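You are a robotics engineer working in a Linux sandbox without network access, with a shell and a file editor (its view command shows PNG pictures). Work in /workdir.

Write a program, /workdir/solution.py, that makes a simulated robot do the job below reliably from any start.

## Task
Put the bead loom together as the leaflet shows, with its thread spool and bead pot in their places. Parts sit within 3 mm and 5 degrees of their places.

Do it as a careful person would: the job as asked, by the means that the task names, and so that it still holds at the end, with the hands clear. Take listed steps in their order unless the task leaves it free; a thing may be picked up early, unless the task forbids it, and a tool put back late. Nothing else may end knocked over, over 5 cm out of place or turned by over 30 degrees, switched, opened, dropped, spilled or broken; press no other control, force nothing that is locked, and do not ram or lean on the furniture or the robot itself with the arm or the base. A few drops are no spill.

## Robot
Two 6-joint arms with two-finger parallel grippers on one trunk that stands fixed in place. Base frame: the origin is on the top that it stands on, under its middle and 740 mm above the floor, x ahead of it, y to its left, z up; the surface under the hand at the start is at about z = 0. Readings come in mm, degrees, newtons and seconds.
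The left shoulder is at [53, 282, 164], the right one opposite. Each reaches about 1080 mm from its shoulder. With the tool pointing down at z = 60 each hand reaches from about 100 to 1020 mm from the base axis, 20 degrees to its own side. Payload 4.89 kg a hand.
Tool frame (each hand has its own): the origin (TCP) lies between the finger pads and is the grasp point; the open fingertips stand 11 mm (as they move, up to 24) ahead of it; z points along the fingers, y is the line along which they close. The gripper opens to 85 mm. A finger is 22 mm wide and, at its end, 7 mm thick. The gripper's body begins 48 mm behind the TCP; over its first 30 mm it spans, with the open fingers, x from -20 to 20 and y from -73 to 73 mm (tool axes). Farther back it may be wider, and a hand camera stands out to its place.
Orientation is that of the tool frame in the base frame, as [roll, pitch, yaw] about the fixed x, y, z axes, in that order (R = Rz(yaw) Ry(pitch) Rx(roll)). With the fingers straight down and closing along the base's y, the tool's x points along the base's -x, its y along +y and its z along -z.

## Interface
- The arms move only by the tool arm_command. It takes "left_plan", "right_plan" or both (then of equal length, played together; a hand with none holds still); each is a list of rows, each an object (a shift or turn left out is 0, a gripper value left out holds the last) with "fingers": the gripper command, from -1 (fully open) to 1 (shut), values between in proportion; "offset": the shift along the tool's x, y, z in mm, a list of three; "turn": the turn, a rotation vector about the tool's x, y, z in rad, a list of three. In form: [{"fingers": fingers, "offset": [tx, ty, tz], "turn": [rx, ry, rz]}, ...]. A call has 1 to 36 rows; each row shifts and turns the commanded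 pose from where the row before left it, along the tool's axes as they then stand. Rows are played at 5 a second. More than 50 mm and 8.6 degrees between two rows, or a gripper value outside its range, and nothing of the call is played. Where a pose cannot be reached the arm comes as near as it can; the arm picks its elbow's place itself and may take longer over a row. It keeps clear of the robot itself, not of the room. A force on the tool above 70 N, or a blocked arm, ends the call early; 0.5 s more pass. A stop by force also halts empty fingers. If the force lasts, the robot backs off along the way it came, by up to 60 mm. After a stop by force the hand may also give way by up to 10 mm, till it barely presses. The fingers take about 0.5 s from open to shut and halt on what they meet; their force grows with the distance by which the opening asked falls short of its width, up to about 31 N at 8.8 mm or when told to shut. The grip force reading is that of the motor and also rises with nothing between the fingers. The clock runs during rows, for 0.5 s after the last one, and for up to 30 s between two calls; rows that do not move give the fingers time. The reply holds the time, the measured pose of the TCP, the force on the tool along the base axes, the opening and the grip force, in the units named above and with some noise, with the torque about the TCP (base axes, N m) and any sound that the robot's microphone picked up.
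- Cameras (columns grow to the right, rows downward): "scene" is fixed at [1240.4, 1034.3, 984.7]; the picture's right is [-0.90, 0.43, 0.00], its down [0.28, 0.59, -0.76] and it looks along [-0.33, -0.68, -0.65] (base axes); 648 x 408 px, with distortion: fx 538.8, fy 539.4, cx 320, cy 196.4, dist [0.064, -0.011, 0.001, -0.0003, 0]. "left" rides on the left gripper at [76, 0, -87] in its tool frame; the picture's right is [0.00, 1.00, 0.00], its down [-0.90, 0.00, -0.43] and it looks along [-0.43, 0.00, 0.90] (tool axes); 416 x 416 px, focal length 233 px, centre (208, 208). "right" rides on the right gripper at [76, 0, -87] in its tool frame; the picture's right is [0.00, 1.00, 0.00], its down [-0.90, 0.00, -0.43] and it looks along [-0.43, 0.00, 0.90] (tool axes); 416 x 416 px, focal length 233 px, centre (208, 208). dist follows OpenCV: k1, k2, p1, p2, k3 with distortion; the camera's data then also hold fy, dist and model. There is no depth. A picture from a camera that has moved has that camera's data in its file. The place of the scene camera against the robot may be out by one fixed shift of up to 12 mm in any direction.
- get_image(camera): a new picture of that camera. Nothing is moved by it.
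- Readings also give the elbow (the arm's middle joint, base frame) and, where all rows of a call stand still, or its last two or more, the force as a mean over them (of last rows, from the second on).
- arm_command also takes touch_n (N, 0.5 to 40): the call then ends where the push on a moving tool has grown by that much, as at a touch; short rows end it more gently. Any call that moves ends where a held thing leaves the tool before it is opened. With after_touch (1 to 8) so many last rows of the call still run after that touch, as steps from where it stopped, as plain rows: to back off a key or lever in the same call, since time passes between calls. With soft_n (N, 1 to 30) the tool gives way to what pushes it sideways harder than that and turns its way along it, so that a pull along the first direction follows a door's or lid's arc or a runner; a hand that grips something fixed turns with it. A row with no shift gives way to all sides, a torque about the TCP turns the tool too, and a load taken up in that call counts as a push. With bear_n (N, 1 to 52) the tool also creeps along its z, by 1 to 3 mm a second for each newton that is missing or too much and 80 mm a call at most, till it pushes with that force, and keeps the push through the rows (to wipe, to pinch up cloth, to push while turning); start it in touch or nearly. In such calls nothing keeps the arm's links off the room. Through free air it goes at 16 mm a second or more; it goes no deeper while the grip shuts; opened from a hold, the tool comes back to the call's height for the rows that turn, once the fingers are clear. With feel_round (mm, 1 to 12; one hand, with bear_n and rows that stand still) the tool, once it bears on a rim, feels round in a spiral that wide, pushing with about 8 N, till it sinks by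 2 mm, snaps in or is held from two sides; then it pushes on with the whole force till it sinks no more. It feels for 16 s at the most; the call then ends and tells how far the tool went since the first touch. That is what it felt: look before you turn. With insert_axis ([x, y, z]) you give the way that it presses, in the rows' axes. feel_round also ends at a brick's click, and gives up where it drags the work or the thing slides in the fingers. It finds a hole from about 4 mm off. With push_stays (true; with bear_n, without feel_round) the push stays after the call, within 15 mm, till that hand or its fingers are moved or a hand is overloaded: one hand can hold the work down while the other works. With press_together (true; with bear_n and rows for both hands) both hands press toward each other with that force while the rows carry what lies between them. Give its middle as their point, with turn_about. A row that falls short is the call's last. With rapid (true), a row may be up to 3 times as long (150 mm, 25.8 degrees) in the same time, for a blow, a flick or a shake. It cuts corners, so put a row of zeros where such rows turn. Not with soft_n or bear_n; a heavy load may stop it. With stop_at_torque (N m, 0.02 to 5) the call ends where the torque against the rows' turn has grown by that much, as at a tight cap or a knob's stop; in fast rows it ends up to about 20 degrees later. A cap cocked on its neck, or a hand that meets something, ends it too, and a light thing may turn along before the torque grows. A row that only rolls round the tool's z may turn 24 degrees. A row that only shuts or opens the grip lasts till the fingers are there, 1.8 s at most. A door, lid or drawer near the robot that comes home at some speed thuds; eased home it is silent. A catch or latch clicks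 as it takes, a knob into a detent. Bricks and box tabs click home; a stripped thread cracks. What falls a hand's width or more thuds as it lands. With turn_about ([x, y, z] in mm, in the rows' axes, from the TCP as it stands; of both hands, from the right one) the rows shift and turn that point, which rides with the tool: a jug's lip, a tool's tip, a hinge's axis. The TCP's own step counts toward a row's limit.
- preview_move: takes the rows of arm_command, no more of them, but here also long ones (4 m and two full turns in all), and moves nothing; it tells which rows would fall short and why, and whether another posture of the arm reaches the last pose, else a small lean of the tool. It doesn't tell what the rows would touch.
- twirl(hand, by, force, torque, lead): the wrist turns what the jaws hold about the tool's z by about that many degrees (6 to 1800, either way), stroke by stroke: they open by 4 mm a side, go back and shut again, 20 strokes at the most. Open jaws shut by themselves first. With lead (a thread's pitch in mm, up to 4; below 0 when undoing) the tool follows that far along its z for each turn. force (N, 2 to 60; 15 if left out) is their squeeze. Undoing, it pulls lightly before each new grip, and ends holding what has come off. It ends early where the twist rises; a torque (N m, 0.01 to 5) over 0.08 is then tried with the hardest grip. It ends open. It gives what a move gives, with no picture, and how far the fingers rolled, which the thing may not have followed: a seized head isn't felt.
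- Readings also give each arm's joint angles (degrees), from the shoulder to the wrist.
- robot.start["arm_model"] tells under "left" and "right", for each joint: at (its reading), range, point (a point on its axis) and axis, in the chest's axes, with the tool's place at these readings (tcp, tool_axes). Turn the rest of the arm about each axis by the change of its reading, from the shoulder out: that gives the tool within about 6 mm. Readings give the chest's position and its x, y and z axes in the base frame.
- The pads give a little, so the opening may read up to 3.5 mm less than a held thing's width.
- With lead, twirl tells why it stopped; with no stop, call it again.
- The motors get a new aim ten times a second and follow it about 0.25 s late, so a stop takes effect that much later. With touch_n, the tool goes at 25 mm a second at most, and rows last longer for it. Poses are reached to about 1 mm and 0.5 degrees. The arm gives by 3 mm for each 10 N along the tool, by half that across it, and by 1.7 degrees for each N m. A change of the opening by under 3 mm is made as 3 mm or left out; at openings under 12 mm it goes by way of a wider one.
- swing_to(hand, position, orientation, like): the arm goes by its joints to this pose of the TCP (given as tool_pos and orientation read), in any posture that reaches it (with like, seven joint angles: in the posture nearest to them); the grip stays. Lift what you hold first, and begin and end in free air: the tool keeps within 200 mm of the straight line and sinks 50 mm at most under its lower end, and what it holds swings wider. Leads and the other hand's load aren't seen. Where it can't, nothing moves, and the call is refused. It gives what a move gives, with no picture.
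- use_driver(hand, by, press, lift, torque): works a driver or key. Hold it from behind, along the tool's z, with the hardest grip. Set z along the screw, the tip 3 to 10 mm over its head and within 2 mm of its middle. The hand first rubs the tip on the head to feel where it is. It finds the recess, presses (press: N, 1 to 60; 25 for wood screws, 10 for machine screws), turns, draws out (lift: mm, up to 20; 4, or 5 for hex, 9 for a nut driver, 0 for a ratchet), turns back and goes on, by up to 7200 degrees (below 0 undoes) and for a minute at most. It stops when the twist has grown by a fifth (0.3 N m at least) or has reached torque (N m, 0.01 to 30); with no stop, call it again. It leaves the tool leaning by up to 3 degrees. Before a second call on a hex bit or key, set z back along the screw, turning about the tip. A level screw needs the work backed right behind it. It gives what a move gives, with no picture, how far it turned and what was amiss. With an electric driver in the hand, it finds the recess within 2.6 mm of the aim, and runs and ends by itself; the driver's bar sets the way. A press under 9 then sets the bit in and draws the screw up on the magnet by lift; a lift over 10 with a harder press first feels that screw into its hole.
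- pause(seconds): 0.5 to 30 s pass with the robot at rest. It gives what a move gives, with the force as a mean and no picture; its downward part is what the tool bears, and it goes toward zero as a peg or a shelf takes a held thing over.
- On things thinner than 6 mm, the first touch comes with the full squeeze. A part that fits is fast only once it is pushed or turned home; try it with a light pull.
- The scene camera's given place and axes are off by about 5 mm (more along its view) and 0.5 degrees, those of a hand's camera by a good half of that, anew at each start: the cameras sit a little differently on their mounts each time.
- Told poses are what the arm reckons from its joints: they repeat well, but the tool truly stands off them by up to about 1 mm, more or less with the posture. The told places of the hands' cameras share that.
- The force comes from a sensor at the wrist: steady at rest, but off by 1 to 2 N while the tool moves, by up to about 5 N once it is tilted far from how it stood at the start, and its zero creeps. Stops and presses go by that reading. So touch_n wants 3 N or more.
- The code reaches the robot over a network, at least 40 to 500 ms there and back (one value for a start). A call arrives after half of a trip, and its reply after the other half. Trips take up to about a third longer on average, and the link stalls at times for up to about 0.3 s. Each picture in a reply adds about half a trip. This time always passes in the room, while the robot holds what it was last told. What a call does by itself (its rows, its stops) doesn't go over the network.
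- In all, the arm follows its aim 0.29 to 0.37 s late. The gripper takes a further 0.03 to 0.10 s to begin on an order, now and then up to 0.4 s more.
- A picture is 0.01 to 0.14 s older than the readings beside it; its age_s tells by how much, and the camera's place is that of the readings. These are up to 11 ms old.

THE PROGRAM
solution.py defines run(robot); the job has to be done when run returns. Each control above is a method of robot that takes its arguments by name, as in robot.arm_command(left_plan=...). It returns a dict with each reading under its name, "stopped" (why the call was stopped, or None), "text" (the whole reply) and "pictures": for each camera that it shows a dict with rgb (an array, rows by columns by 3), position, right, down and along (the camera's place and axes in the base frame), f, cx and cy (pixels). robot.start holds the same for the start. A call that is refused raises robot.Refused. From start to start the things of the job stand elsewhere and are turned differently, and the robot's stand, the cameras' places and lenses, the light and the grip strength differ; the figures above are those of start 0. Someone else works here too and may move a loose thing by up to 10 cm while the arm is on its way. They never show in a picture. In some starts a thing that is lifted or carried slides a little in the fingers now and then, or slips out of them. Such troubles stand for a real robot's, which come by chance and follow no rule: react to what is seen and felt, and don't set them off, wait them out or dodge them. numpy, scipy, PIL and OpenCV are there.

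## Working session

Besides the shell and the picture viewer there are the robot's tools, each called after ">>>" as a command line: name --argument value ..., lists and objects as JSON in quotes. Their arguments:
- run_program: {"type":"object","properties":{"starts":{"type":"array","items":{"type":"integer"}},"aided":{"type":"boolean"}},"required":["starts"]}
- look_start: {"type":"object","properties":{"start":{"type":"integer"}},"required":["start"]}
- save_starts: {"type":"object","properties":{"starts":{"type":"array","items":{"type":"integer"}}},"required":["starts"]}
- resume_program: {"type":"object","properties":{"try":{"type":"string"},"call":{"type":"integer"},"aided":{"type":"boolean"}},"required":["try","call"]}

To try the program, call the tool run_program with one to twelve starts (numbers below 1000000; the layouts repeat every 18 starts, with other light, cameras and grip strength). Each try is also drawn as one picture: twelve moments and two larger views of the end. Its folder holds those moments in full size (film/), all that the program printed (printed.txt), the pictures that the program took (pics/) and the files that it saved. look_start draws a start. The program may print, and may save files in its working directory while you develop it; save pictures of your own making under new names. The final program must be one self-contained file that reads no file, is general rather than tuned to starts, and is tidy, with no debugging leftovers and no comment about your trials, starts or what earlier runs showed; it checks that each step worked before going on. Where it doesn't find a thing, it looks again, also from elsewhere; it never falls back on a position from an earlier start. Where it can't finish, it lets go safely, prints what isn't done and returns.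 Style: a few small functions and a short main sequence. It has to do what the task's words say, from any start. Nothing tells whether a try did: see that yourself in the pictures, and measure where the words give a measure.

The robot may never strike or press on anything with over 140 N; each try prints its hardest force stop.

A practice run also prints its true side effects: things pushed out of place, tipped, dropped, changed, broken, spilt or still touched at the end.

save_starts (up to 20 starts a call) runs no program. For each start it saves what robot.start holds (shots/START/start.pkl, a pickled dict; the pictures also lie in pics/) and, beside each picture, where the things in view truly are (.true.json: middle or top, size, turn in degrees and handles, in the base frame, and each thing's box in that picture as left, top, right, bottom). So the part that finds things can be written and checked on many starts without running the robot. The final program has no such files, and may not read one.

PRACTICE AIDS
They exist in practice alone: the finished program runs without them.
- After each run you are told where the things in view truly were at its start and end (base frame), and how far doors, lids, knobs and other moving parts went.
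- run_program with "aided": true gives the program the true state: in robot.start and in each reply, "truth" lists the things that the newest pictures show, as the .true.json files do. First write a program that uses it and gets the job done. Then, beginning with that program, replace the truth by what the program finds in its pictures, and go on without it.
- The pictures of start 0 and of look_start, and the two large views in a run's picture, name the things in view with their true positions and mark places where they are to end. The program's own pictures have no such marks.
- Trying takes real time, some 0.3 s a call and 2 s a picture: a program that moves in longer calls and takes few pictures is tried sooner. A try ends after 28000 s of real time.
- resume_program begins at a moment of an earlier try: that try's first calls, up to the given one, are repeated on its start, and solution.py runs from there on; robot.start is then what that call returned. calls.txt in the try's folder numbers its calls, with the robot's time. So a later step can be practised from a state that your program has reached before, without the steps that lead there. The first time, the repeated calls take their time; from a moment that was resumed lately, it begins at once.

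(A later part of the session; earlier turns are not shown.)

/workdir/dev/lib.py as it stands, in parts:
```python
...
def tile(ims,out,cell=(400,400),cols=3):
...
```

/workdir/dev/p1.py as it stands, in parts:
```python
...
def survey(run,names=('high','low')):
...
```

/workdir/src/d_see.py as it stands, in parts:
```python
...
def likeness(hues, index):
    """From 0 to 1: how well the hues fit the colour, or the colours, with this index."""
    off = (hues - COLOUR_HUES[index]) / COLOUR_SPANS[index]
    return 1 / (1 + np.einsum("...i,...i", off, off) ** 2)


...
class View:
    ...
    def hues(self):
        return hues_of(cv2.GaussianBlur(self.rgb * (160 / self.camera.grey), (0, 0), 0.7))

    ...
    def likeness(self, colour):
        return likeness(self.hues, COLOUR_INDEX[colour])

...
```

```bash
cd /workdir; cat src/e_plan.py src/f_hand.py
```

```text
# ---------------------------------------------------------------- keeping clear

LINKS = ((8, 56, 60), (4, 60, 60), (16, 62, 45), (4, 43, 43), (2, 43, 43), (4, 43, 43), (2, 43, 43), (4, 43, 43))
BALL_LINK, BALL_SHARE, BALL_RADIUS = map(np.array, zip(*[
    (link, share, first + share * (last - first))
    for link, (count, first, last) in enumerate(LINKS) for share in np.linspace(0, 1, count)]))
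BODY_BALLS = np.vstack([solid.balls() for solid in PALM + CAMERA_HOUSINGS])
TIGHT = np.array([0.8, 8.0, 10.0])       # the least clearance for the fingers, the hand's body and the arm
ROOMY = np.array([5.0, 22.0, 35.0])
IN_TRANSIT = np.array([25.0, 25.0, 30.0])


@lru_cache(None)
def finger_balls(gap):
    """The corners of the fingertips, then balls that fill the fingers."""
    tips = [(x, side * (gap / 2 + y), tip_ahead(gap), 0) for x in (-11, 0, 11) for y in (0, 7) for side in (-1, 1)]
    return np.vstack([tips] + [solid.balls() for solid in finger_solids(gap)])


def distances(points, things, far):
    """How far points lie from the table and from these things; what is farther than far is not told apart."""
    flat = points.reshape(-1, 3)
    found = flat[:, 2].copy()
    for thing in things:
        bounds = BOUNDS[thing.kind].at(thing.pose)
        across = bounds.pose[:3, 1]
        near = np.flatnonzero(np.abs(flat @ across - bounds.pose[:3, 3] @ across) < bounds.half[1] + far)
        near = near[bounds.distance(flat[near]) < np.minimum(found[near], far)]
        for solid in thing.solids() if len(near) else ():
            found[near] = np.minimum(found[near], solid.distance(flat[near]))
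    return found.reshape(points.shape[:-1])


def ball_clearance(poses, balls, things):
    return (distances(carry(poses, balls[:, :3]), things, 26 + balls[:, 3].max()) - balls[:, 3]).min(-1)


def arm_clearance(side, joints, things):
    corners = arm_at(side, joints)[1]
    first, last = corners[..., BALL_LINK, :], corners[..., BALL_LINK + 1, :]
    return (distances(first + BALL_SHARE[:, None] * (last - first), things, 100) - BALL_RADIUS).min(-1)


def clearances(side, joints, balls, things):
    """The room left round these balls (the fingers and what they hold), the hand's body and the arm."""
    tools = arm_at(side, joints)[0]
    return np.stack([ball_clearance(tools, balls, things), ball_clearance(tools, BODY_BALLS, things),
                     arm_clearance(side, joints, things)], -1)


def crowding(room_left, which):
    """What it costs to come this near to things with the fingers (0), the hand's body (1) or the arm (2)."""
    lack = np.maximum(ROOMY[which] - room_left, 0) / (ROOMY - TIGHT)[which]
    return np.where(lack > 1, np.inf, 3 * lack ** 2)


def joint_line(start, end):
    return np.linspace(start, end, int(np.abs(end - start)[:5].max() / 1.2 + abs(end - start)[5] / 8) + 2)


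def find_route(side, start, end, balls, things):
    """Joint angles to pass through from start to end without touching anything, or None."""
    needs = np.minimum(IN_TRANSIT, clearances(side, np.array([start, end]), balls, things) - 2)

    def is_free(a, b, need):
        line = joint_line(a, b)
        return (arm_clearance(side, line, things) > need[2]).all() and (clearances(side, line, balls, things) > need).all()

    if is_free(start, end, needs.min(0)):
        return [end]
    chance = np.random.default_rng(0)
    exits = [[], []]
    for attempt in range(150):
        for which, joints in enumerate((start, end)):
            rise = np.array([0, -1, 0, -1, 0, 0]) * (4 + 4 * (attempt % 8))
            via = joints + rise + chance.normal(size=6) * [4, 3, 10, 12, 8, 0] * min(attempt // 8, 6) / 3
            if (via < JOINT_LOW).any() or (via > JOINT_HIGH).any() or not is_free(joints, via, needs[which]):
                continue
            exits[which].append(via)
            for other in exits[1 - which][::-1][:4]:
                if is_free(via, other, IN_TRANSIT):
                    return [via, other][::1 - 2 * which] + [end]
    return None


# ---------------------------------------------------------------- choosing grips

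BACK_OFF = 55.0
RISE = {"plate": 35.0, "spool": 45.0, "pot": 30.0, "roller": 40.0, "bar": 40.0}


@dataclass
class Grip:
    tool: np.ndarray       # the tool's pose in the part's frame
    width: float
    opening: float
    cost: float


def grip_at(frame, pad, width, opening, cost):
    """A grip with the tool turned as frame is, and the fingertips this far past frame's origin."""
    return Grip(frame @ shift(0, 0, pad - tip_ahead(width)), width, opening, cost)


def plate_grips():
    grips = []
    for flip, tilt in product((0, 180), range(-90, 91, 10)):
        lean = turn("y", tilt) @ turn("z", flip) @ DOWN
        for x, z, cost in ((8, 48, 0), (0, 42, 0.2), (15, 55, 0.3), (0, 34, 0.5), (16, 63, 1), (-14, 36, 1)):
            grips += [grip_at(shift(x, 0, z) @ lean, 11, 12, opening, cost + extra)
                      for opening, extra in ((26, 0), (20, 0.7))]
        for z, y in product((44, 28), (0, 4 * np.sign(tilt))):
            grips.append(grip_at(shift(0, y, z) @ turn("z", -90) @ lean, 9, 60, 74, 2.5))
    return grips


def rod_grips(diameter):
    grips = []
    for roll, along, depth in product(range(-40, 41, 10), (0, -14, 14), (3, 4, 5, 7, 10)):
        slant = np.radians(abs(roll))
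        frame = shift(0, 0, along) @ turn("y", 90 + roll)
        pad = (depth - 11 * np.sin(slant)) / np.cos(slant)
        cost = 16 / depth ** 1.3 + abs(along) / 20 + 4 * slant ** 2
        grips += [grip_at(frame, pad, diameter, diameter + spare, cost + extra) for spare, extra in ((14, 0), (7, 1))]
    return grips


def drum_grips(diameter, heights):
    return [grip_at(shift(0, 0, z) @ turn("y", tilt) @ DOWN, 10, diameter, diameter + spare, cost + extra)
            for (z, cost), tilt, (spare, extra) in product(heights, range(-60, 61, 10), ((16, 0), (8, 1)))]


def usable(kind, grips):
    """The grips in which nothing but the pads touches the part."""
    def room_left(grip):
        balls = np.vstack([finger_balls(grip.opening), BODY_BALLS])
        return min((solid.distance(carry(grip.tool, balls[:, :3])) - balls[:, 3]).min() for solid in SHAPES[kind])

    return [grip for grip in grips if room_left(grip) > 2.5]


def spins(step):
    return [turn("z", angle) for angle in np.arange(0, 360, step)]


GRIPS = {kind: usable(kind, grips) for kind, grips in {
    "plate": plate_grips(), "roller": rod_grips(22), "bar": rod_grips(12),
    "spool": drum_grips(32, ((22, 0), (30, 0.5))), "pot": drum_grips(40, ((26, 0), (31, 0.5)))}.items()}
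ROD_SYMMETRIES = np.array([spin @ turn("x", flip) for spin in spins(5) for flip in (0, 180)])
SYMMETRIES = {"plate": np.eye(4)[None], "roller": ROD_SYMMETRIES, "bar": ROD_SYMMETRIES,
              "spool": np.array(spins(15)), "pot": np.array(spins(15))}


@dataclass
class Transfer:
    """How one arm moves a part: the grip, and the part's pose where it is taken and where it is set down."""
    side: str
    grip: Grip
    source: np.ndarray
    target: np.ndarray
    cost: float


class GripCosts:
    """What each grip costs at one pose of a part, for each way that the part can be turned into itself."""

    def __init__(self, side, kind, pose, things):
        self.side, self.things, self.grips = side, things, GRIPS[kind]
        self.poses = pose @ SYMMETRIES[kind]
        tools = self.poses[None] @ np.array([grip.tool for grip in self.grips])[:, None]
        self.stations = np.stack([tools, tools @ shift(0, 0, -BACK_OFF), shift(0, 0, RISE[kind]) @ tools], 2)
        tilt = np.degrees(np.arccos(np.clip(-tools[..., 2, 2], -1, 1)))
        lowest = np.array([carry(row, finger_balls(grip.opening)[:12, :3])[..., 2].min(1)
                           for row, grip in zip(tools, self.grips)])
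        likely = (tilt < 75) & (lowest > TIGHT[0])
        self.joints = np.full(tilt.shape + (3, 6), np.nan)
        self.joints[likely] = joints_for(side, self.stations[likely])
        stretch = np.maximum(30 - self.joints[..., 2].min(-1), 0) / 16
        self.costs = np.where(np.isfinite(stretch), (tilt / 28) ** 2 + stretch ** 2, np.inf)
        self.known = np.isinf(self.costs)

    def work_out(self, totals):
        """Adds the cost of crowding for the most promising grips that still lack it."""
        totals = np.where(self.known, np.inf, totals)
        batch = np.argsort(totals, None)[:min(200, np.isfinite(totals).sum())]
        grip, way = np.unravel_index(batch, totals.shape)
        costs = crowding(arm_clearance(self.side, self.joints[grip, way], self.things).min(1), 2)
        costs += crowding(ball_clearance(self.stations[grip, way], BODY_BALLS, self.things).min(1), 1)
        openings = np.array([self.grips[index].opening for index in grip])
        for opening in set(openings[np.isfinite(costs)]):
            at = np.isfinite(costs) & (openings == opening)
            stations = self.stations[grip[at], way[at]]
            costs[at] += crowding(ball_clearance(stations, finger_balls(opening), self.things).min(1), 0)
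        self.costs[grip, way] += costs
        self.known[grip, way] = True


def join(source, target, limit=np.inf):
    """The cheapest transfer that one grip allows between two poses, or None."""
    own = np.array([grip.cost for grip in source.grips])
    while True:
        floors = own + source.costs.min(1) + target.costs.min(1)
        best = floors.argmin()
        if not floors[best] < limit:
            return None
        first, second = source.costs[best].argmin(), target.costs[best].argmin()
        if not source.known[best, first]:
            source.work_out(source.costs + (own + target.costs.min(1))[:, None])
        elif not target.known[best, second]:
            target.work_out(target.costs + (own + source.costs.min(1))[:, None])
        else:
            return Transfer(source.side, source.grips[best], source.poses[first], target.poses[second], floors[best])


def plan_transfer(part, targets, things, limit=np.inf):
    """The cheapest way for either arm to take a part to one of the targets, or None."""
    others = [thing for thing in things if thing is not part]
    best = None
    for side in SIDES:
        source = GripCosts(side, part.kind, part.pose, others)
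        for target in targets if np.isfinite(source.costs).any() else ():
            best = join(source, GripCosts(side, part.kind, target, others), best.cost if best else limit) or best
    return best


# ---------------------------------------------------------------- moving

class Setback(Exception):
    """A step did not work out."""


def straight(start, end):
    """Poses along the straight way from one pose to another."""
    return np.array([start @ step_pose(share * step_between(start, end)) for share in np.linspace(0, 1, 9)])


def rows_along(poses, stride):
    """Rows that lead through closely spaced poses, gently at both ends and by at most stride mm each."""
    steps = np.array([step_between(a, b) for a, b in zip(poses, poses[1:])])
    lengths = np.maximum(np.linalg.norm(steps[:, :3], axis=1), 330 * np.linalg.norm(steps[:, 3:], axis=1))
    ends = np.r_[0, np.cumsum(lengths + 1e-6)]
    count = int(np.ceil(ends[-1] / stride)) + 2 * (ends[-1] > stride)
    speeds = np.minimum(np.minimum(np.arange(count), np.arange(count)[::-1]) + 1, 3)
    stops = np.interp(np.r_[0, np.cumsum(speeds)] / speeds.sum() * ends[-1], ends, np.arange(len(ends)))
    index = np.minimum(stops.astype(int), len(steps) - 1)
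    poses = [poses[i] @ step_pose((stop - i) * steps[i]) for i, stop in zip(index, stops)]
    steps = [step_between(a, b).tolist() for a, b in zip(poses, poses[1:])]
    return [{"offset": step[:3], "turn": step[3:]} for step in steps]


class Hand:
    """One arm with its gripper and camera."""

    def __init__(self, robot, side):
        self.robot, self.side, self.reading = robot, side, robot.start
        self.mount = np.eye(4)
        self.held, self.hold = None, None      # the thing in the fingers, and its pose in the tool's frame

    @property
    def pose(self):
        return shift(*self.reading[self.side + "_tool_pos"]) @ turn("xyz", *self.reading[self.side + "_orientation"])

    @property
    def gap(self):
        return self.reading[self.side + "_finger_gap"]

    def command(self, rows, **options):
        """Plays the rows; tells whether they ended at a touch."""
        for first in range(0, len(rows), 36):
            self.reading = self.robot.arm_command(**{self.side + "_plan": rows[first:first + 36]}, **options)
            note(self.side, self.reading["time"], len(rows), options, self.pose[:3, 3].round(1), self.gap, self.reading[self.side + "_force"], self.reading["stopped"])
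            if self.held:
                self.held.pose = self.pose @ self.hold
            stop = self.reading["stopped"]
            if stop and "as was asked" in stop:
                return True
            if stop and "feel_round" not in options:
                raise Setback(f"the {self.side} arm {stop}")
        return False

    def slide(self, pose, stride=15.0, **options):
        """Moves in a straight line; tells whether it ended at a touch."""
        return self.command(rows_along(straight(self.pose, pose), stride) + [{}], **options)

    def travel(self, pose, things):
        """Moves to a pose by a way that is clear of the things."""
        balls = finger_balls(round(self.gap))
        if self.held:
            load = np.vstack([solid.at(self.hold).balls() for solid in SHAPES[self.held.kind]])
            balls = np.vstack([balls, load])
        start, end = joints_for(self.side, self.pose, 12), joints_for(self.side, pose, 6)
        others = [thing for thing in things if thing is not self.held]
        route = np.isfinite(start + end).all() and find_route(self.side, start, end, balls, others)
        if not route:
            raise Setback(f"the {self.side} arm has no free way")
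        for a, b in zip([start] + route, route):
            self.command(rows_along(arm_at(self.side, joint_line(a, b))[0], 32 if self.held else 45) + [{}])

    def set_gap(self, gap):
        self.command([{"fingers": float(np.clip(1 - gap / 42.5, -1, 1))}, {}])

    def view(self):
        picture = self.robot.get_image(camera=self.side)["pictures"][self.side]
        return View(picture, self.mount, [solid.at(self.pose) for solid in finger_solids(self.gap) + PALM])
```

```bash
cd /workdir; for f in dev/y1.py dev/y2.py dev/lib.py dev/data.py dev/p1.py dev/pics.py dev/f4.py dev/dry.py; do echo "## $f"; cat $f; done; ls runs
```

```text
## dev/y1.py


import pickle
np.set_printoptions(precision=2,suppress=True,linewidth=170)
LOG=open('log.txt','w')
def note(*a): print(*a,file=LOG,flush=True)
NAMES={'loom base':'base','notched side plate':'plate','wooden roller':'roller','steel warp bar':'bar','purple thread spool':'spool','orange bead pot':'pot','leaflet':'leaflet','slotted stand':'stand','roller rest':'rest'}
def to_thing(t):
    k=NAMES[t['name']]; x,y,z=t['centre']; yaw=t['yaw']
    if k in('roller','bar'): return Thing(k,shift(x,y,z)@turn('z',yaw)@turn('x',90))
    if k=='plate': return Thing(k,shift(x,y,z-41)@turn('z',yaw+180))
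    return Thing(k,shift(x,y,0)@turn('z',yaw))
SHOTS=[]
def snap(robot,hands,cam,name):
    r=robot.get_image(camera=cam)
    h=hands.get(cam)
    SHOTS.append(dict(name=name,hand=cam,pic=r['pictures'][cam],T=h and h.pose,gap=h and h.gap,truth=r.get('truth'),held=h and h.held and (h.held.kind,h.hold)))
    return [t for t in r['truth'] if t['name'] in NAMES]
LEAFLET_GRIP=shift(0,55,265)@turn('x',-29.8)@shift(0,0,-28)@DOWN
def half_span(pose): return np.abs(pose[1,:2])@[210,96.5]
def leaflet_way(side,home,edge):
    out=np.sign(edge)
    yaw0=np.degrees(np.arctan2(home[1,0],home[0,0])); yaw1=0 if out>0 else 180
    d=(yaw1-yaw0+180)%360-180
    way=[home]
    for s in np.linspace(0,1,10):
        R=turn('z',yaw0+s*d)
        way.append(shift(480,edge-out*(half_span(R)+8-(46 if out>0 else 0)),0)@R)
    for x in range(380,481,10):
        end=moved(way[-1],(x-480,0,0))
        room=min(max(np.nan_to_num(arm_clearance(side,joints_for(side,moved(end,z*UP)@LEAFLET_GRIP@turn('z',f),20)[None],[Thing('leaflet',moved(end,z*UP))])[0]) for f in(0,180)) for z in(0,55))
        if room>45: break
    note('park',side,end[:3,3],room)
    return way+[end]
def carry_leaflet(hand,lf,way,things,hands):
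    tools=[np.array([w@LEAFLET_GRIP@turn('z',f) for w in way]) for f in(0,180)]
    q=[np.abs(joints_for(hand.side,t)[:,5]).max() for t in tools]
    tools=tools[int(np.nanargmin(q))]
    hand.set_gap(45)
    hand.travel(tools[0]@shift(0,0,-85),things)
    ts=[to_thing(t) for t in snap(hand.robot,hands,hand.side,'preleaflet') if t['name']=='leaflet']
    n=min(ts,key=lambda t:np.linalg.norm(t.pose[:3,3]-lf.pose[:3,3]))
    note('leaflet off',step_between(way[0],n.pose)); tools[0]=n.pose@inverse(way[0])@tools[0]; lf.pose=n.pose
    hand.slide(tools[0]@shift(0,0,-70))
    hand.slide(tools[0])
    hand.set_gap(0)
    hand.held,hand.hold=lf,inverse(hand.pose)@lf.pose
    hand.slide(moved(tools[0],55*UP),8)
    note('weight',hand.robot.pause(seconds=0.5)[hand.side+'_force'],hand.reading[hand.side+'_wrist_torque'])
    P=np.vstack([straight(a,b)[1:] for a,b in zip([hand.pose]+list(moved(tools[1:],55*UP)),moved(tools[1:],55*UP))])
    hand.command(rows_along(np.vstack([[hand.pose],P]),18)+[{}])
    hand.slide(moved(tools[-1],-4*UP),3,touch_n=5)
    note('leaflet down',hand.pose[2,3]-tools[-1][2,3],hand.gap)
    hand.held=None
    hand.set_gap(45)
    hand.slide(hand.pose@shift(0,0,-85))
def park(hand,things):
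    s=SIDES[hand.side][1]
    hand.travel(shift(430,-s*330,430)@DOWN,things)
def run(robot):
    try: run_(robot)
    finally: pickle.dump(SHOTS,open('shots.pkl','wb'))
def run_(robot):
    hands={s:Hand(robot,s) for s in SIDES}
    raw={}
    def learn(ts):
        for t in ts: raw.setdefault((t['name'],tuple(t['centre'])),t)
    for h in hands.values():
        h.slide(moved(h.pose,(450-h.pose[2,3])*UP),30); h.slide(shift(450,-SIDES[h.side][1]*260,450)@DOWN,30)
    for c in('scene','left','right'): learn(snap(robot,hands,c,'first'+c))
    things=[to_thing(t) for t in raw.values()]
    lfs=sorted([t for t in things if t.kind=='leaflet'],key=lambda t:-t.pose[1,3])
    cy=lfs[0].pose[1,3]
    ways={}
    for h,lf,edge in zip(hands.values(),lfs,(cy+378,cy-832)):
        h.travel(shift(480,np.sign(edge)*520,430)@turn('y',15)@DOWN,things); snap(robot,hands,h.side,'strip'+h.side)
        ways[h.side]=leaflet_way(h.side,lf.pose,edge)
        carry_leaflet(h,lf,ways[h.side],things,hands)
        park(h,things)
    raw={}
    learn(snap(robot,hands,'scene','cleared'))
    for h in hands.values():
        for i,y in enumerate((400,220,40)):
            h.travel(shift(800,-SIDES[h.side][1]*y,290)@turn('y',-8)@DOWN,things); learn(snap(robot,hands,h.side,'ov%d'%i+h.side))
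        park(h,things)
    note([t for t in raw.values() if t['name']=='leaflet'])
    things=lfs+[to_thing(t) for t in raw.values() if t['name']!='leaflet']
    base=[t for t in things if t.kind=='base'][0]
    def update(thing,ts):
        c=[to_thing(t) for t in ts if NAMES[t['name']]==thing.kind]
        if c:
            n=min(c,key=lambda t:np.linalg.norm(t.pose[:3,3]-thing.pose[:3,3]))
            d=np.linalg.norm(n.pose[:3,3]-thing.pose[:3,3])
            if d>1: note('MOVED',thing.kind,n.pose[:3,3]-thing.pose[:3,3])
            thing.pose=n.pose
    active=None
    for kind,places in PLACES.items():
        parts=[t for t in things if t.kind==kind]; places=list(places)
        while parts:
            best=None
            for p in parts:
                tr=plan_transfer(p,[base.pose@q for q in places],things,best[0].cost if best else np.inf)
                if tr: best=tr,p
            if not best: note('NONE',kind); break
            tr,p=best; h=hands[tr.side]; parts.remove(p)
            place=places.pop(int(np.argmin([np.linalg.norm((base.pose@q)[:3,3]-tr.target[:3,3]) for q in places])))
            note('====',kind,tr.side,tr.cost,tr.grip.opening,tr.source[:3,3],tr.target[:3,3],(tr.source@tr.grip.tool)[:3,2],(tr.target@tr.grip.tool)[:3,2])
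            if active and active is not h: park(active,things)
            active=h
            try:
                sym=inverse(p.pose)@tr.source; goal=inverse(base.pose)@tr.target
                h.set_gap(tr.grip.opening)
                h.travel(tr.source@tr.grip.tool@shift(0,0,-BACK_OFF),things)
                update(p,snap(robot,hands,h.side,'pre'+kind))
                tool=p.pose@sym@tr.grip.tool
                h.slide(tool@shift(0,0,-40))
                h.slide(tool,5,touch_n=4)
                h.set_gap(0)
                h.held,h.hold=p,inverse(h.pose)@p.pose@sym
                h.slide(moved(h.pose,RISE[kind]*UP),6)
                snap(robot,hands,h.side,'lifted'+kind)
                h.travel(moved(tr.target,RISE[kind]*UP)@inverse(h.hold),things)
                ts=snap(robot,hands,h.side,'above'+kind); update(base,ts)
                note('held',[(to_thing(t).pose[:3,3]-p.pose[:3,3],t['tilt']) for t in ts if NAMES[t['name']]==kind and np.linalg.norm(to_thing(t).pose[:3,3]-p.pose[:3,3])<22])
                target=base.pose@goal
                entry={'plate':12,'spool':32,'pot':8,'roller':18,'bar':14}[kind]
                h.slide(moved(target,(entry+4)*UP)@inverse(h.hold),6)
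                h.slide(moved(target,(entry+3)*UP)@inverse(h.hold),6)
                snap(robot,hands,h.side,'near'+kind)
                touch=h.slide(moved(target,-8*UP)@inverse(h.hold),2,touch_n=4)
                note('height',touch,p.pose[2,3]-target[2,3],h.reading[h.side+'_wrist_torque'])
                if p.pose[2,3]-target[2,3]>3:
                    snap(robot,hands,h.side,'rim'+kind)
                    h.command([{},{}],bear_n=10,feel_round=4,insert_axis=(-h.pose[2,:3]).tolist())
                    note('height',p.pose[:3,3]-target[:3,3])
                h.held=None
                h.set_gap(tr.grip.opening)
                h.slide(h.pose@shift(0,0,-BACK_OFF),10)
                ts=snap(robot,hands,h.side,'after'+kind)
                note('after',[(t['centre'],t['yaw'],t['tilt'],t['foot_top_z']) for t in ts if NAMES[t['name']]==kind and np.linalg.norm(np.array(t['centre'][:2])-target[:2,3])<30],target[:3,3])
                update(base,ts)
            except Setback as e:
                note('SETBACK',e); h.held=None; h.set_gap(tr.grip.opening)
                h.slide(moved(h.pose,40*UP)); update(p,snap(robot,hands,'scene','lost')); note('lost at',[t for t in SHOTS[-1]['truth'] if NAMES.get(t['name'])==kind]); snap(robot,hands,h.side,'lost')
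    park(active,things)
    for h in hands.values():
        h.travel(shift(740,-SIDES[h.side][1]*60,300)@turn('y',-10)@DOWN,things); snap(robot,hands,h.side,'done'+h.side); park(h,things)
    for h,lf in list(zip(hands.values(),lfs))[::-1]:
        way=ways[h.side][::-1]
        carry_leaflet(h,lf,way,things,hands); park(h,things)
## dev/y2.py


import pickle
np.set_printoptions(precision=2,suppress=True,linewidth=170)
LOG=open('log.txt','w')
def note(*a): print(*a,file=LOG,flush=True)
NAMES={'loom base':'base','notched side plate':'plate','wooden roller':'roller','steel warp bar':'bar','purple thread spool':'spool','orange bead pot':'pot','leaflet':'leaflet','slotted stand':'stand','roller rest':'rest'}
def to_thing(t):
    k=NAMES[t['name']]; x,y,z=t['centre']; yaw=t['yaw']
    if k in('roller','bar'): return Thing(k,shift(x,y,z)@turn('z',yaw)@turn('x',90))
    if k=='plate': return Thing(k,shift(x,y,z-41)@turn('z',yaw+180))
    return Thing(k,shift(x,y,0)@turn('z',yaw))
SHOTS=[]
def snap(robot,hands,cam,name):
    r=robot.get_image(camera=cam)
    h=hands.get(cam)
    SHOTS.append(dict(name=name,hand=cam,pic=r['pictures'][cam],T=h and h.pose,gap=h and h.gap,truth=r.get('truth'),held=h and h.held and (h.held.kind,h.hold)))
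    return [t for t in r['truth'] if t['name'] in NAMES]
LEAFLET_GRIP=shift(0,55,265)@turn('x',-29.8)@shift(0,0,-28)@DOWN

HIGH=[(450,-260,450,0,0),(480,-520,430,0,15)]
LOW=[(800,-450,280,0,0),(820,-230,280,70,0),(790,-50,280,0,-8),(770,-70,280,-70,0)]
def spot(side,x,y,z,yaw,lean):
    m=SIDES[side][1]
    return shift(x,m*y,z)@turn('z',m*yaw)@turn('y',lean)@DOWN
def park(hand,things): hand.travel(spot(hand.side,400,-560,450,0,0),things)
def at(x,y,a): return shift(x,y)@turn('z',a)
def carry_leaflet(hand,lf,way,things,hands):
    for attempt in range(3):
        way=[lf.pose]+way[1:]
        tools=[np.array([w@LEAFLET_GRIP@turn('z',f) for w in way]) for f in(0,180)]
        q=[np.abs(joints_for(hand.side,t)[:,5]).max() for t in tools]
        tools=tools[int(np.nanargmin(q))]
        hand.set_gap(45)
        hand.travel(tools[0]@shift(0,0,-85),things)
        snap(hand.robot,hands,hand.side,'preleaflet')
        hand.slide(tools[0])
        hand.set_gap(0)
        hand.held,hand.hold=lf,inverse(hand.pose)@lf.pose
        def w(tag):
            r=hand.robot.pause(seconds=0.5); note('W',tag,r[hand.side+'_force'],r[hand.side+'_wrist_torque'],r[hand.side+'_finger_gap'])
        w('shut'); k=0
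        try:
            hand.slide(moved(tools[0],12*UP),4); w('up')
            for k,t in enumerate(tools[1:]):
                hand.slide(moved(t,12*UP),20); w(k)
            hand.slide(moved(tools[-1],-4*UP),3,touch_n=5)
            note('leaflet down',hand.pose[2,3]-tools[-1][2,3],hand.gap); ok=True
        except Setback as e:
            note('SETBACK',e); ok=False; snap(hand.robot,hands,hand.side,'lostleaflet'); way=way[k:]
        hand.held=None
        hand.set_gap(45)
        hand.slide(hand.pose@shift(0,0,-85))
        ts=[t for t in snap(hand.robot,hands,hand.side,'postleaflet') if t['name']=='leaflet']
        t=min(ts,key=lambda t:np.linalg.norm(to_thing(t).pose[:3,3]-lf.pose[:3,3])); n=to_thing(t)
        note('leaflet off',step_between(lf.pose,n.pose),t['tilt']); lf.pose=n.pose
        if ok or t['tilt']>10: return
def run(robot):
    try: run_(robot)
    finally: pickle.dump(SHOTS,open('shots.pkl','wb'))
def run_(robot):
    hands={s:Hand(robot,s) for s in SIDES}
    raw={}
    def learn(ts):
        for t in ts: raw.setdefault((t['name'],tuple(t['centre'])),t)
    for h in hands.values():
        h.slide(moved(h.pose,(450-h.pose[2,3])*UP),30); h.set_gap(0)
    for h in hands.values():
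        for i,p in enumerate(HIGH):
            h.slide(spot(h.side,*p),40); learn(snap(robot,hands,h.side,'high%d'%i+h.side))
    things=[to_thing(t) for t in raw.values()]
    for h in hands.values():
        for i,p in enumerate(LOW):
            h.travel(spot(h.side,*p),things); learn(snap(robot,hands,h.side,'low%d'%i+h.side))
        park(h,things)
    things=[to_thing(t) for t in raw.values()]
    A,B=sorted([t for t in things if t.kind=='leaflet'],key=lambda t:-t.pose[1,3])
    cy=A.pose[1,3]; hA,hB=A.pose,B.pose; L,R=hands.values()
    wa=[hA,at(482,cy+30,-90),at(482,cy+310,-90),at(470,cy+310,-45),at(440,cy+310,0)]
    carry_leaflet(L,A,wa,things,hands); park(L,things)
    carry_leaflet(R,B,[hB,at(490,hB[1,3],90),at(490,cy-10,90)],things,hands)
    carry_leaflet(R,B,[hB,at(490,cy-610,90)],things,hands)
    carry_leaflet(R,B,[hB,at(490,hB[1,3],90),hB],things,hands); park(R,things)
    carry_leaflet(L,A,wa[::-1],things,hands); park(L,things)
## dev/lib.py
import glob,pickle,os
_src=''.join(open(f).read() for f in sorted(glob.glob('/workdir/src/*.py')))
def note(*a): print(*a)
exec(compile(_src,'/workdir/solution_all.py','exec'))
open('/workdir/solution_all.py','w').write(_src)
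def overlay(view,things,others=(),scale=3,crop=True,reach=3):
    im=cv2.resize(np.clip(view.rgb*(160/view.camera.grey),0,255).astype('u1')[:,:,::-1],None,fx=scale,fy=scale,interpolation=cv2.INTER_CUBIC)
    allp=[]
    for t in things:
        e=visible_edges(t,view,others)
        if e is None: continue
        P,g,off,w=match_edges(e,t.pose,view,reach)
        px=(view.project(P)+.5)*scale-.5; allp.append(px)
        for p,o,ww in zip(px,off,w):
            c=(255,0,0) if ww<0.1 else (0,255,0) if abs(o)<0.7 else (0,0,255)
            cv2.circle(im,(int(round(p[0])),int(round(p[1]))),1,c,-1)
    if crop and allp:
        a=np.vstack(allp); lo=np.maximum(a.min(0)-25,0).astype(int); hi=(a.max(0)+25).astype(int)
        im=im[lo[1]:hi[1],lo[0]:hi[0]]
    return im
def tile(ims,out,cell=(400,400),cols=3):
    o=[]
    for im in ims:
        s=min(cell[0]/im.shape[1],cell[1]/im.shape[0])
        im=cv2.resize(im,None,fx=s,fy=s,interpolation=cv2.INTER_AREA if s<1 else cv2.INTER_LINEAR)[:cell[1],:cell[0]]
        c=np.zeros((cell[1],cell[0],3),'u1');c[:im.shape[0],:im.shape[1]]=im;o.append(c)
    while len(o)%cols:o.append(o[0]*0)
    cv2.imwrite(out,np.vstack([np.hstack(o[i:i+cols]) for i in range(0,len(o),cols)]))
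## dev/data.py
from lib import *
import json
NAMES={'loom base':'base','notched side plate':'plate','wooden roller':'roller','steel warp bar':'bar','purple thread spool':'spool','orange bead pot':'pot','leaflet':'leaflet','slotted stand':'stand','roller rest':'rest'}
def to_thing(t):
    k=NAMES[t['name']]; x,y,z=t['centre']; yaw=t['yaw']
    if k in('roller','bar'): return Thing(k,shift(x,y,z)@turn('z',yaw)@turn('x',90))
    if k=='plate': return Thing(k,shift(x,y,z-41)@turn('z',yaw+180))
    return Thing(k,shift(x,y,0)@turn('z',yaw))
def load(st):
    S=pickle.load(open(glob.glob(f'/workdir/runs/00[67]_start{st}/shots.pkl')[0],'rb'))
    T={}
    for s in S:
        for t in s['truth']:
            if t['name'] in NAMES: T.setdefault((t['name'],tuple(t['centre'])),t)
    return {s['name']:s for s in S},[to_thing(t) for t in T.values()],list(T.values())
if __name__=='__main__':
    for st in range(18,36):
        S,T,raw=load(st)
        print(st,len(S),[(t.kind,t.pose[:2,3].tolist(),r['yaw']) for t,r in zip(T,raw) if t.kind in('rest','stand')],len(T))
## dev/p1.py
import sys,time; sys.path.insert(0,'/workdir/dev')
from data import *
np.set_printoptions(precision=1,suppress=True,linewidth=170)
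def mkview(s,cam): return View(s['pic'],cam,[x.at(s['T'],2) for x in finger_solids(s['gap'])+PALM])
def survey(run,names=('high','low')):
    S=pickle.load(open(glob.glob(f'/workdir/runs/{run}/shots.pkl')[0],'rb'))
    sv=[s for s in S if s['name'].startswith(names) and s['hand']!='scene']
    cams={h:Camera() for h in SIDES}
    V=[mkview(s,cams[s['hand']]) for s in sv]
    for h,c in cams.items(): c.grey=commonest_grey([v for v in V if v.camera is c])
    T={}
    for s in sv:
        for t in s['truth']:
            if t['name'] in NAMES: T.setdefault((t['name'],tuple(t['centre'])),t)
    return S,cams,V,[to_thing(t) for t in T.values()]
def err(t,T):
    c=[x for x in T if x.kind==t.kind]
    n=min(c,key=lambda x:np.linalg.norm(x.middle-t.middle))
    d=t.middle-n.middle
    if t.kind in('roller','bar','spool'): a=np.degrees(np.arccos(min(1,abs(t.pose[:3,2]@n.pose[:3,2]))))
    elif t.kind=='pot': a=np.degrees(np.arccos(min(1,t.pose[:3,2]@n.pose[:3,2])))
    else:
        a=np.degrees(np.linalg.norm(step_between(t.pose,n.pose)[3:]))
        if t.kind in('stand','rest'): a=min(a,180-a)
    return d,a
if __name__=='__main__':
  import lib; LAST=[]
  lib.note=lambda *a: LAST.append(a[2:])
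  for run in sys.argv[1:]:
    S,cams,V,T=survey(run); out=[]
    K=[]; top,bare=bare_table(V,K); area=top&(CELLS[...,0]>KIT_BEYOND)
    for kind,n in STOCK.items():
        if kind=='plate':
            K+=[t for t in T if t.kind=='plate']; continue
        for i in range(n+1):
            LAST.clear(); t=find(kind,V,K,area); q=np.sort(LAST[0][0])[::-1] if LAST else [0]
            if i==n: out.append(f'[{q[0]:.2f}]'); continue
            if t is None: out.append(f'{kind}:NONE {q[0]}'); continue
            d,a=err(t,T); out.append(f'{kind[:3]} {q[0]:.2f} {np.linalg.norm(d):.0f}/{a:.0f}')
            K.append(t)
            if kind=='base': fit({t:ON_TABLE},V,K,True)
    print(run[-2:],' '.join(out),flush=True)
## dev/pics.py
import sys; sys.path.insert(0,'/workdir/dev')
from lib import *
# usage: pics.py out cols cell run:name[:k] ...
ims=[]
for a in sys.argv[4:]:
    run,name,*k=a.split(':')
    S=pickle.load(open(glob.glob(f'/workdir/runs/*{run}/shots.pkl')[-1],'rb'))
    m=[s for s in S if s['name']==name]
    for s in (m if not k else [m[int(k[0])]]):
        im=np.ascontiguousarray(s['pic']['rgb'][:,:,::-1]); cv2.putText(im,a,(3,14),0,.5,(0,255,255),1); ims.append(im)
c=int(sys.argv[3]); tile(ims,'/workdir/v/'+sys.argv[1]+'.png',(c,c),int(sys.argv[2]))
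## dev/f4.py
import sys,time; sys.path.insert(0,'/workdir/dev')
from data import *
def tilt(T): return np.degrees(np.arccos(-T[2,2]))
keep=sys.argv[1]
for st in map(int,sys.argv[2:]):
    S,T,raw=load(st)
    cy=[t.pose[1,3] for t in T if t.kind=='leaflet' and t.pose[1,3]>0][0]
    cpark=({135:440}.get(int(cy),380),cy+320,0)
    T=[t for t in T if t.kind!='leaflet']
    arr=[[Thing('leaflet',shift(x,y)@turn('z',a)) for x,y,a in A] for A in eval(keep)]
    base=[t for t in T if t.kind=='base'][0]
    out=[]
    for kind,places in PLACES.items():
        parts=[t for t in T if t.kind==kind]; places=[base.pose@p for p in places]
        while places:
            res=[]
            for A in arr:
                best=None
                for p in parts:
                    tr=plan_transfer(p,places,T+A,best[0].cost if best else np.inf)
                    if tr: best=(tr,p)
                res.append(best)
            out.append(kind[:2]+':'+'/'.join(f'{b[0].side[0]}{b[0].cost:.0f}' if b else '--' for b in res))
            res=[b for b in res if b]
            if not res:
                out[-1]+='!!!'
                for p,pl in zip(parts,places): p.pose=pl
                break
            tr,p=min(res,key=lambda b:b[0].cost)
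            i=np.argmin([np.linalg.norm(q[:3,3]-tr.target[:3,3]) for q in places])
            p.pose=places.pop(i); parts.remove(p)
    print(st%18,int(cy),' '.join(out),flush=True)
## dev/dry.py
import sys,pickle,numpy as np,os,json,glob
ns={'__name__':'x'}
src=open('/workdir/solution.py').read(); os.makedirs('/tmp/dry'+sys.argv[1],exist_ok=True); os.chdir('/tmp/dry'+sys.argv[1])
exec(compile(src,'/workdir/solution.py','exec'),ns)
from scipy.spatial.transform import Rotation
st=int(sys.argv[1])%18
S=pickle.load(open(glob.glob(f'/workdir/runs/00[67]_start{st+18}/shots.pkl')[0],'rb'))
TR=list({(t['name'],tuple(t['centre'])):t for s in S for t in s['truth']}.values())
class Fake:
    def __init__(s):
        s.start=pickle.load(open(f'/workdir/shots/{st}/start.pkl','rb')); s.r=dict(s.start)
        s.T={h:ns['shift'](*s.start[h+'_tool_pos'])@ns['turn']('xyz',*s.start[h+'_orientation']) for h in('left','right')}
    def arm_command(s,**k):
        for h in s.T:
            assert len(k.get(h+'_plan',[]))<=36
            for row in k.get(h+'_plan',[]):
                st=np.r_[row.get('offset',[0,0,0]),row.get('turn',[0,0,0])]
                assert np.linalg.norm(st[:3])<50 and np.linalg.norm(st[3:])<0.15,st
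                s.T[h]=s.T[h]@ns['step_pose'](st)
                if 'fingers' in row: s.r[h+'_finger_gap']=42.5*(1-row['fingers'])
                if not np.isfinite(ns['joints_for'](h,s.T[h],5)).all(): print('reach',h,s.T[h][:3,3])
                s.r['time']+=.2
            s.r[h+'_tool_pos']=s.T[h][:3,3]; s.r[h+'_orientation']=Rotation.from_matrix(s.T[h][:3,:3]).as_euler('xyz',degrees=True)
        s.r['time']+=1; s.r['stopped']=None; s.r['text']=''
        return dict(s.r)
    def get_image(s,camera): return dict(s.r,truth=TR)
    def pause(s,seconds): return s.r
ns['run'](Fake())
002_start1
003_start4
004_start4
005_start4
006_start18
006_start19
006_start20
006_start21
006_start22
006_start23
006_start24
006_start25
006_start26
006_start27
006_start28
006_start29
007_start30
007_start31
007_start32
007_start33
007_start34
007_start35
008_start4
009_start4
010_start4
011_start36
011_start37
011_start38
011_start39
011_start41
011_start42
012_start41
012_start42
012_start58
012_start61
012_start62
012_start63
012_start64
012_start65
```

```bash
cd /workdir; export OMP_NUM_THREADS=1; python3 dev/pics.py a 4 400 012_start41:high0left 012_start41:high1left 012_start41:low0left 012_start41:low1left 012_start41:high0right 012_start41:high1right 012_start41:low0right 012_start41:low1right 012_start41:low2left 012_start41:low3left 012_start41:low2right 012_start41:low3right
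```

```text
(no output)
```

View /workdir/v/a.png

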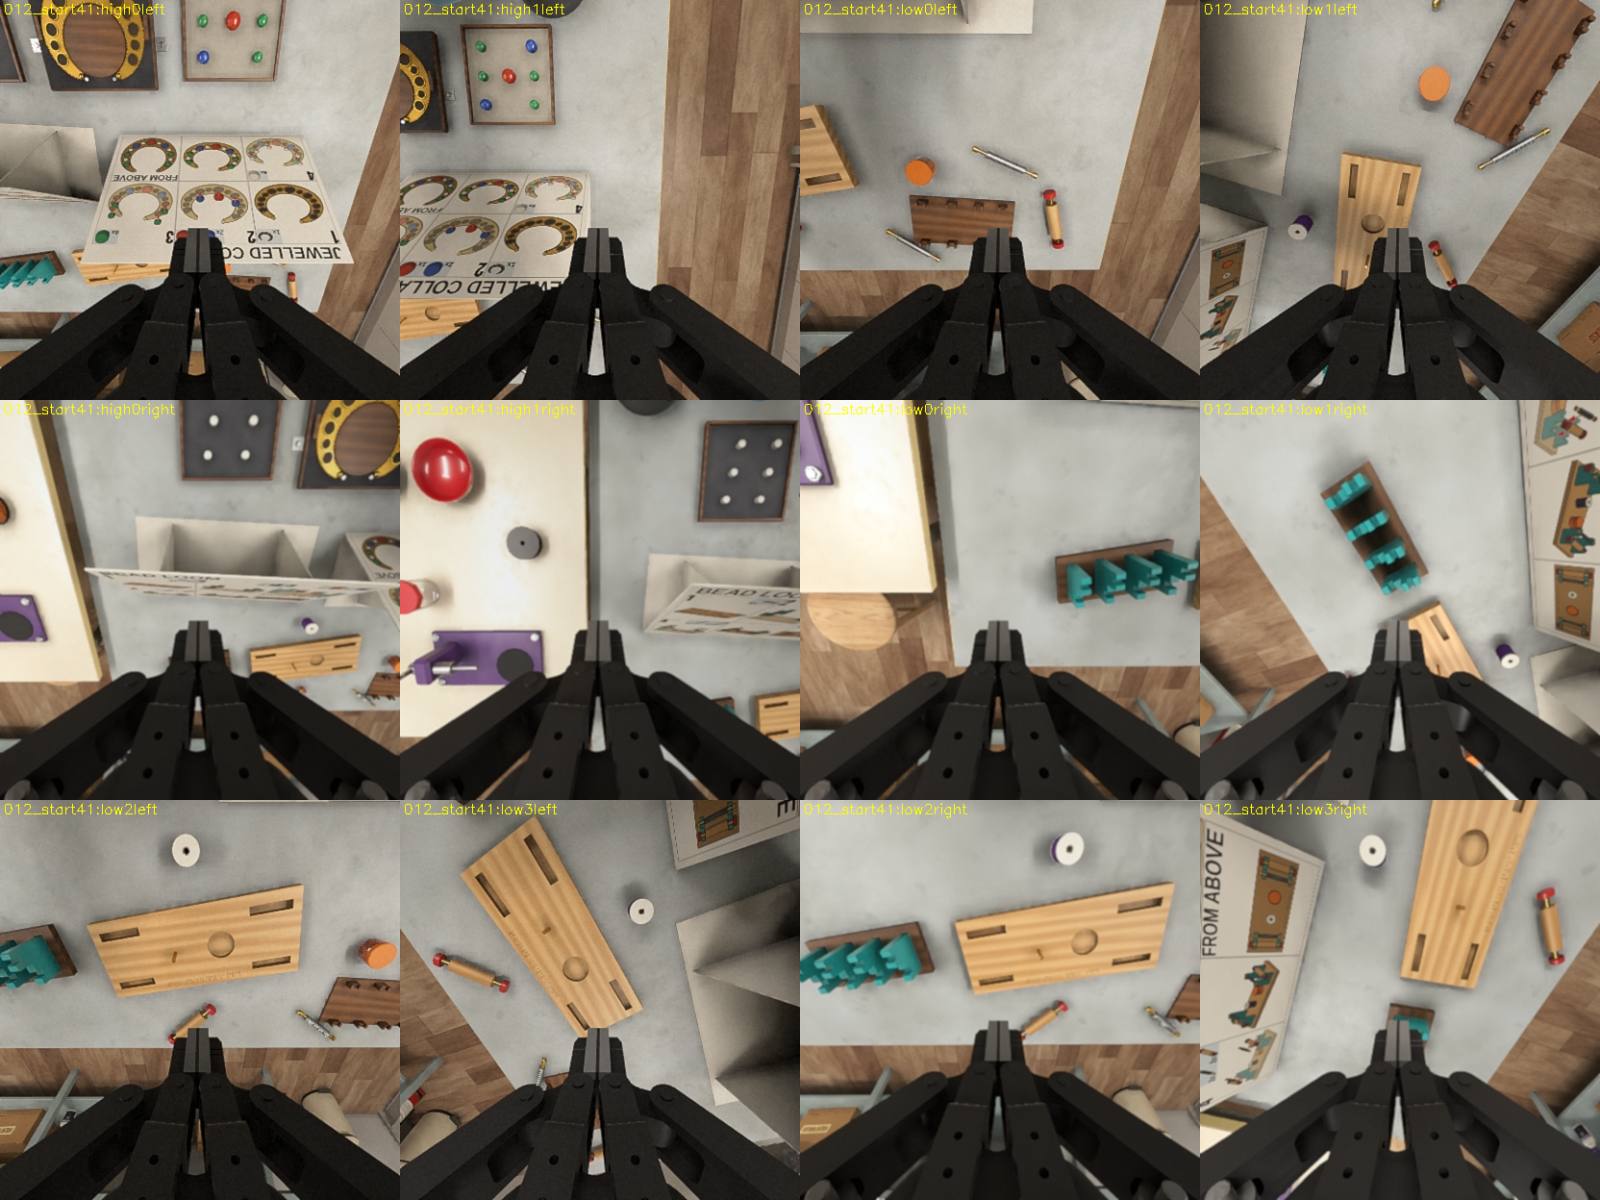

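View /workdir/start0/pics/000_scene.png

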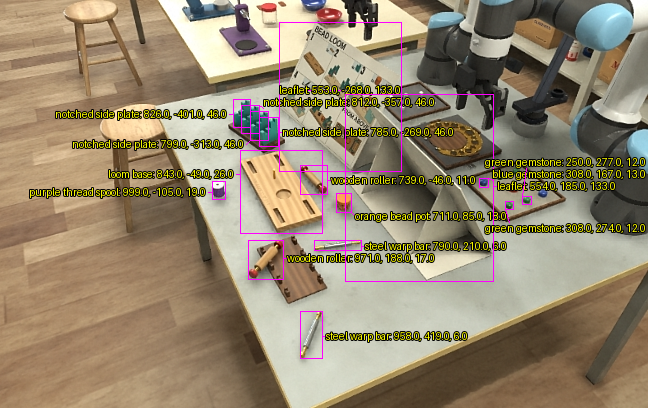

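```bash
cd /workdir; export OMP_NUM_THREADS=1; cat > dev/p2.py <<'EOF'
import sys,time; sys.path.insert(0,'/workdir/dev')
from p1 import *
ims=[]
for run in ('012_start41','012_start62','012_start64'):
    S,cams,V,T=survey(run)
    for v in (V[4],V[5]):
        b=v.hues[...,2]
        rough=np.sqrt(np.maximum(cv2.blur(b*b,(5,5))-cv2.blur(b,(5,5))**2,0))
        ims+=[v.rgb[:,:,::-1].copy(),cv2.cvtColor(np.uint8(np.clip(rough*255/0.2,0,255)),cv2.COLOR_GRAY2BGR),
          np.uint8(255*np.stack([v.likeness('card'),v.likeness('table'),v.likeness('brass')],-1))]
tile([i[:280] for i in ims],'/workdir/v/a.png',(320,216),6)
EOF
python3 dev/p2.py
```

```text
(no output)
```

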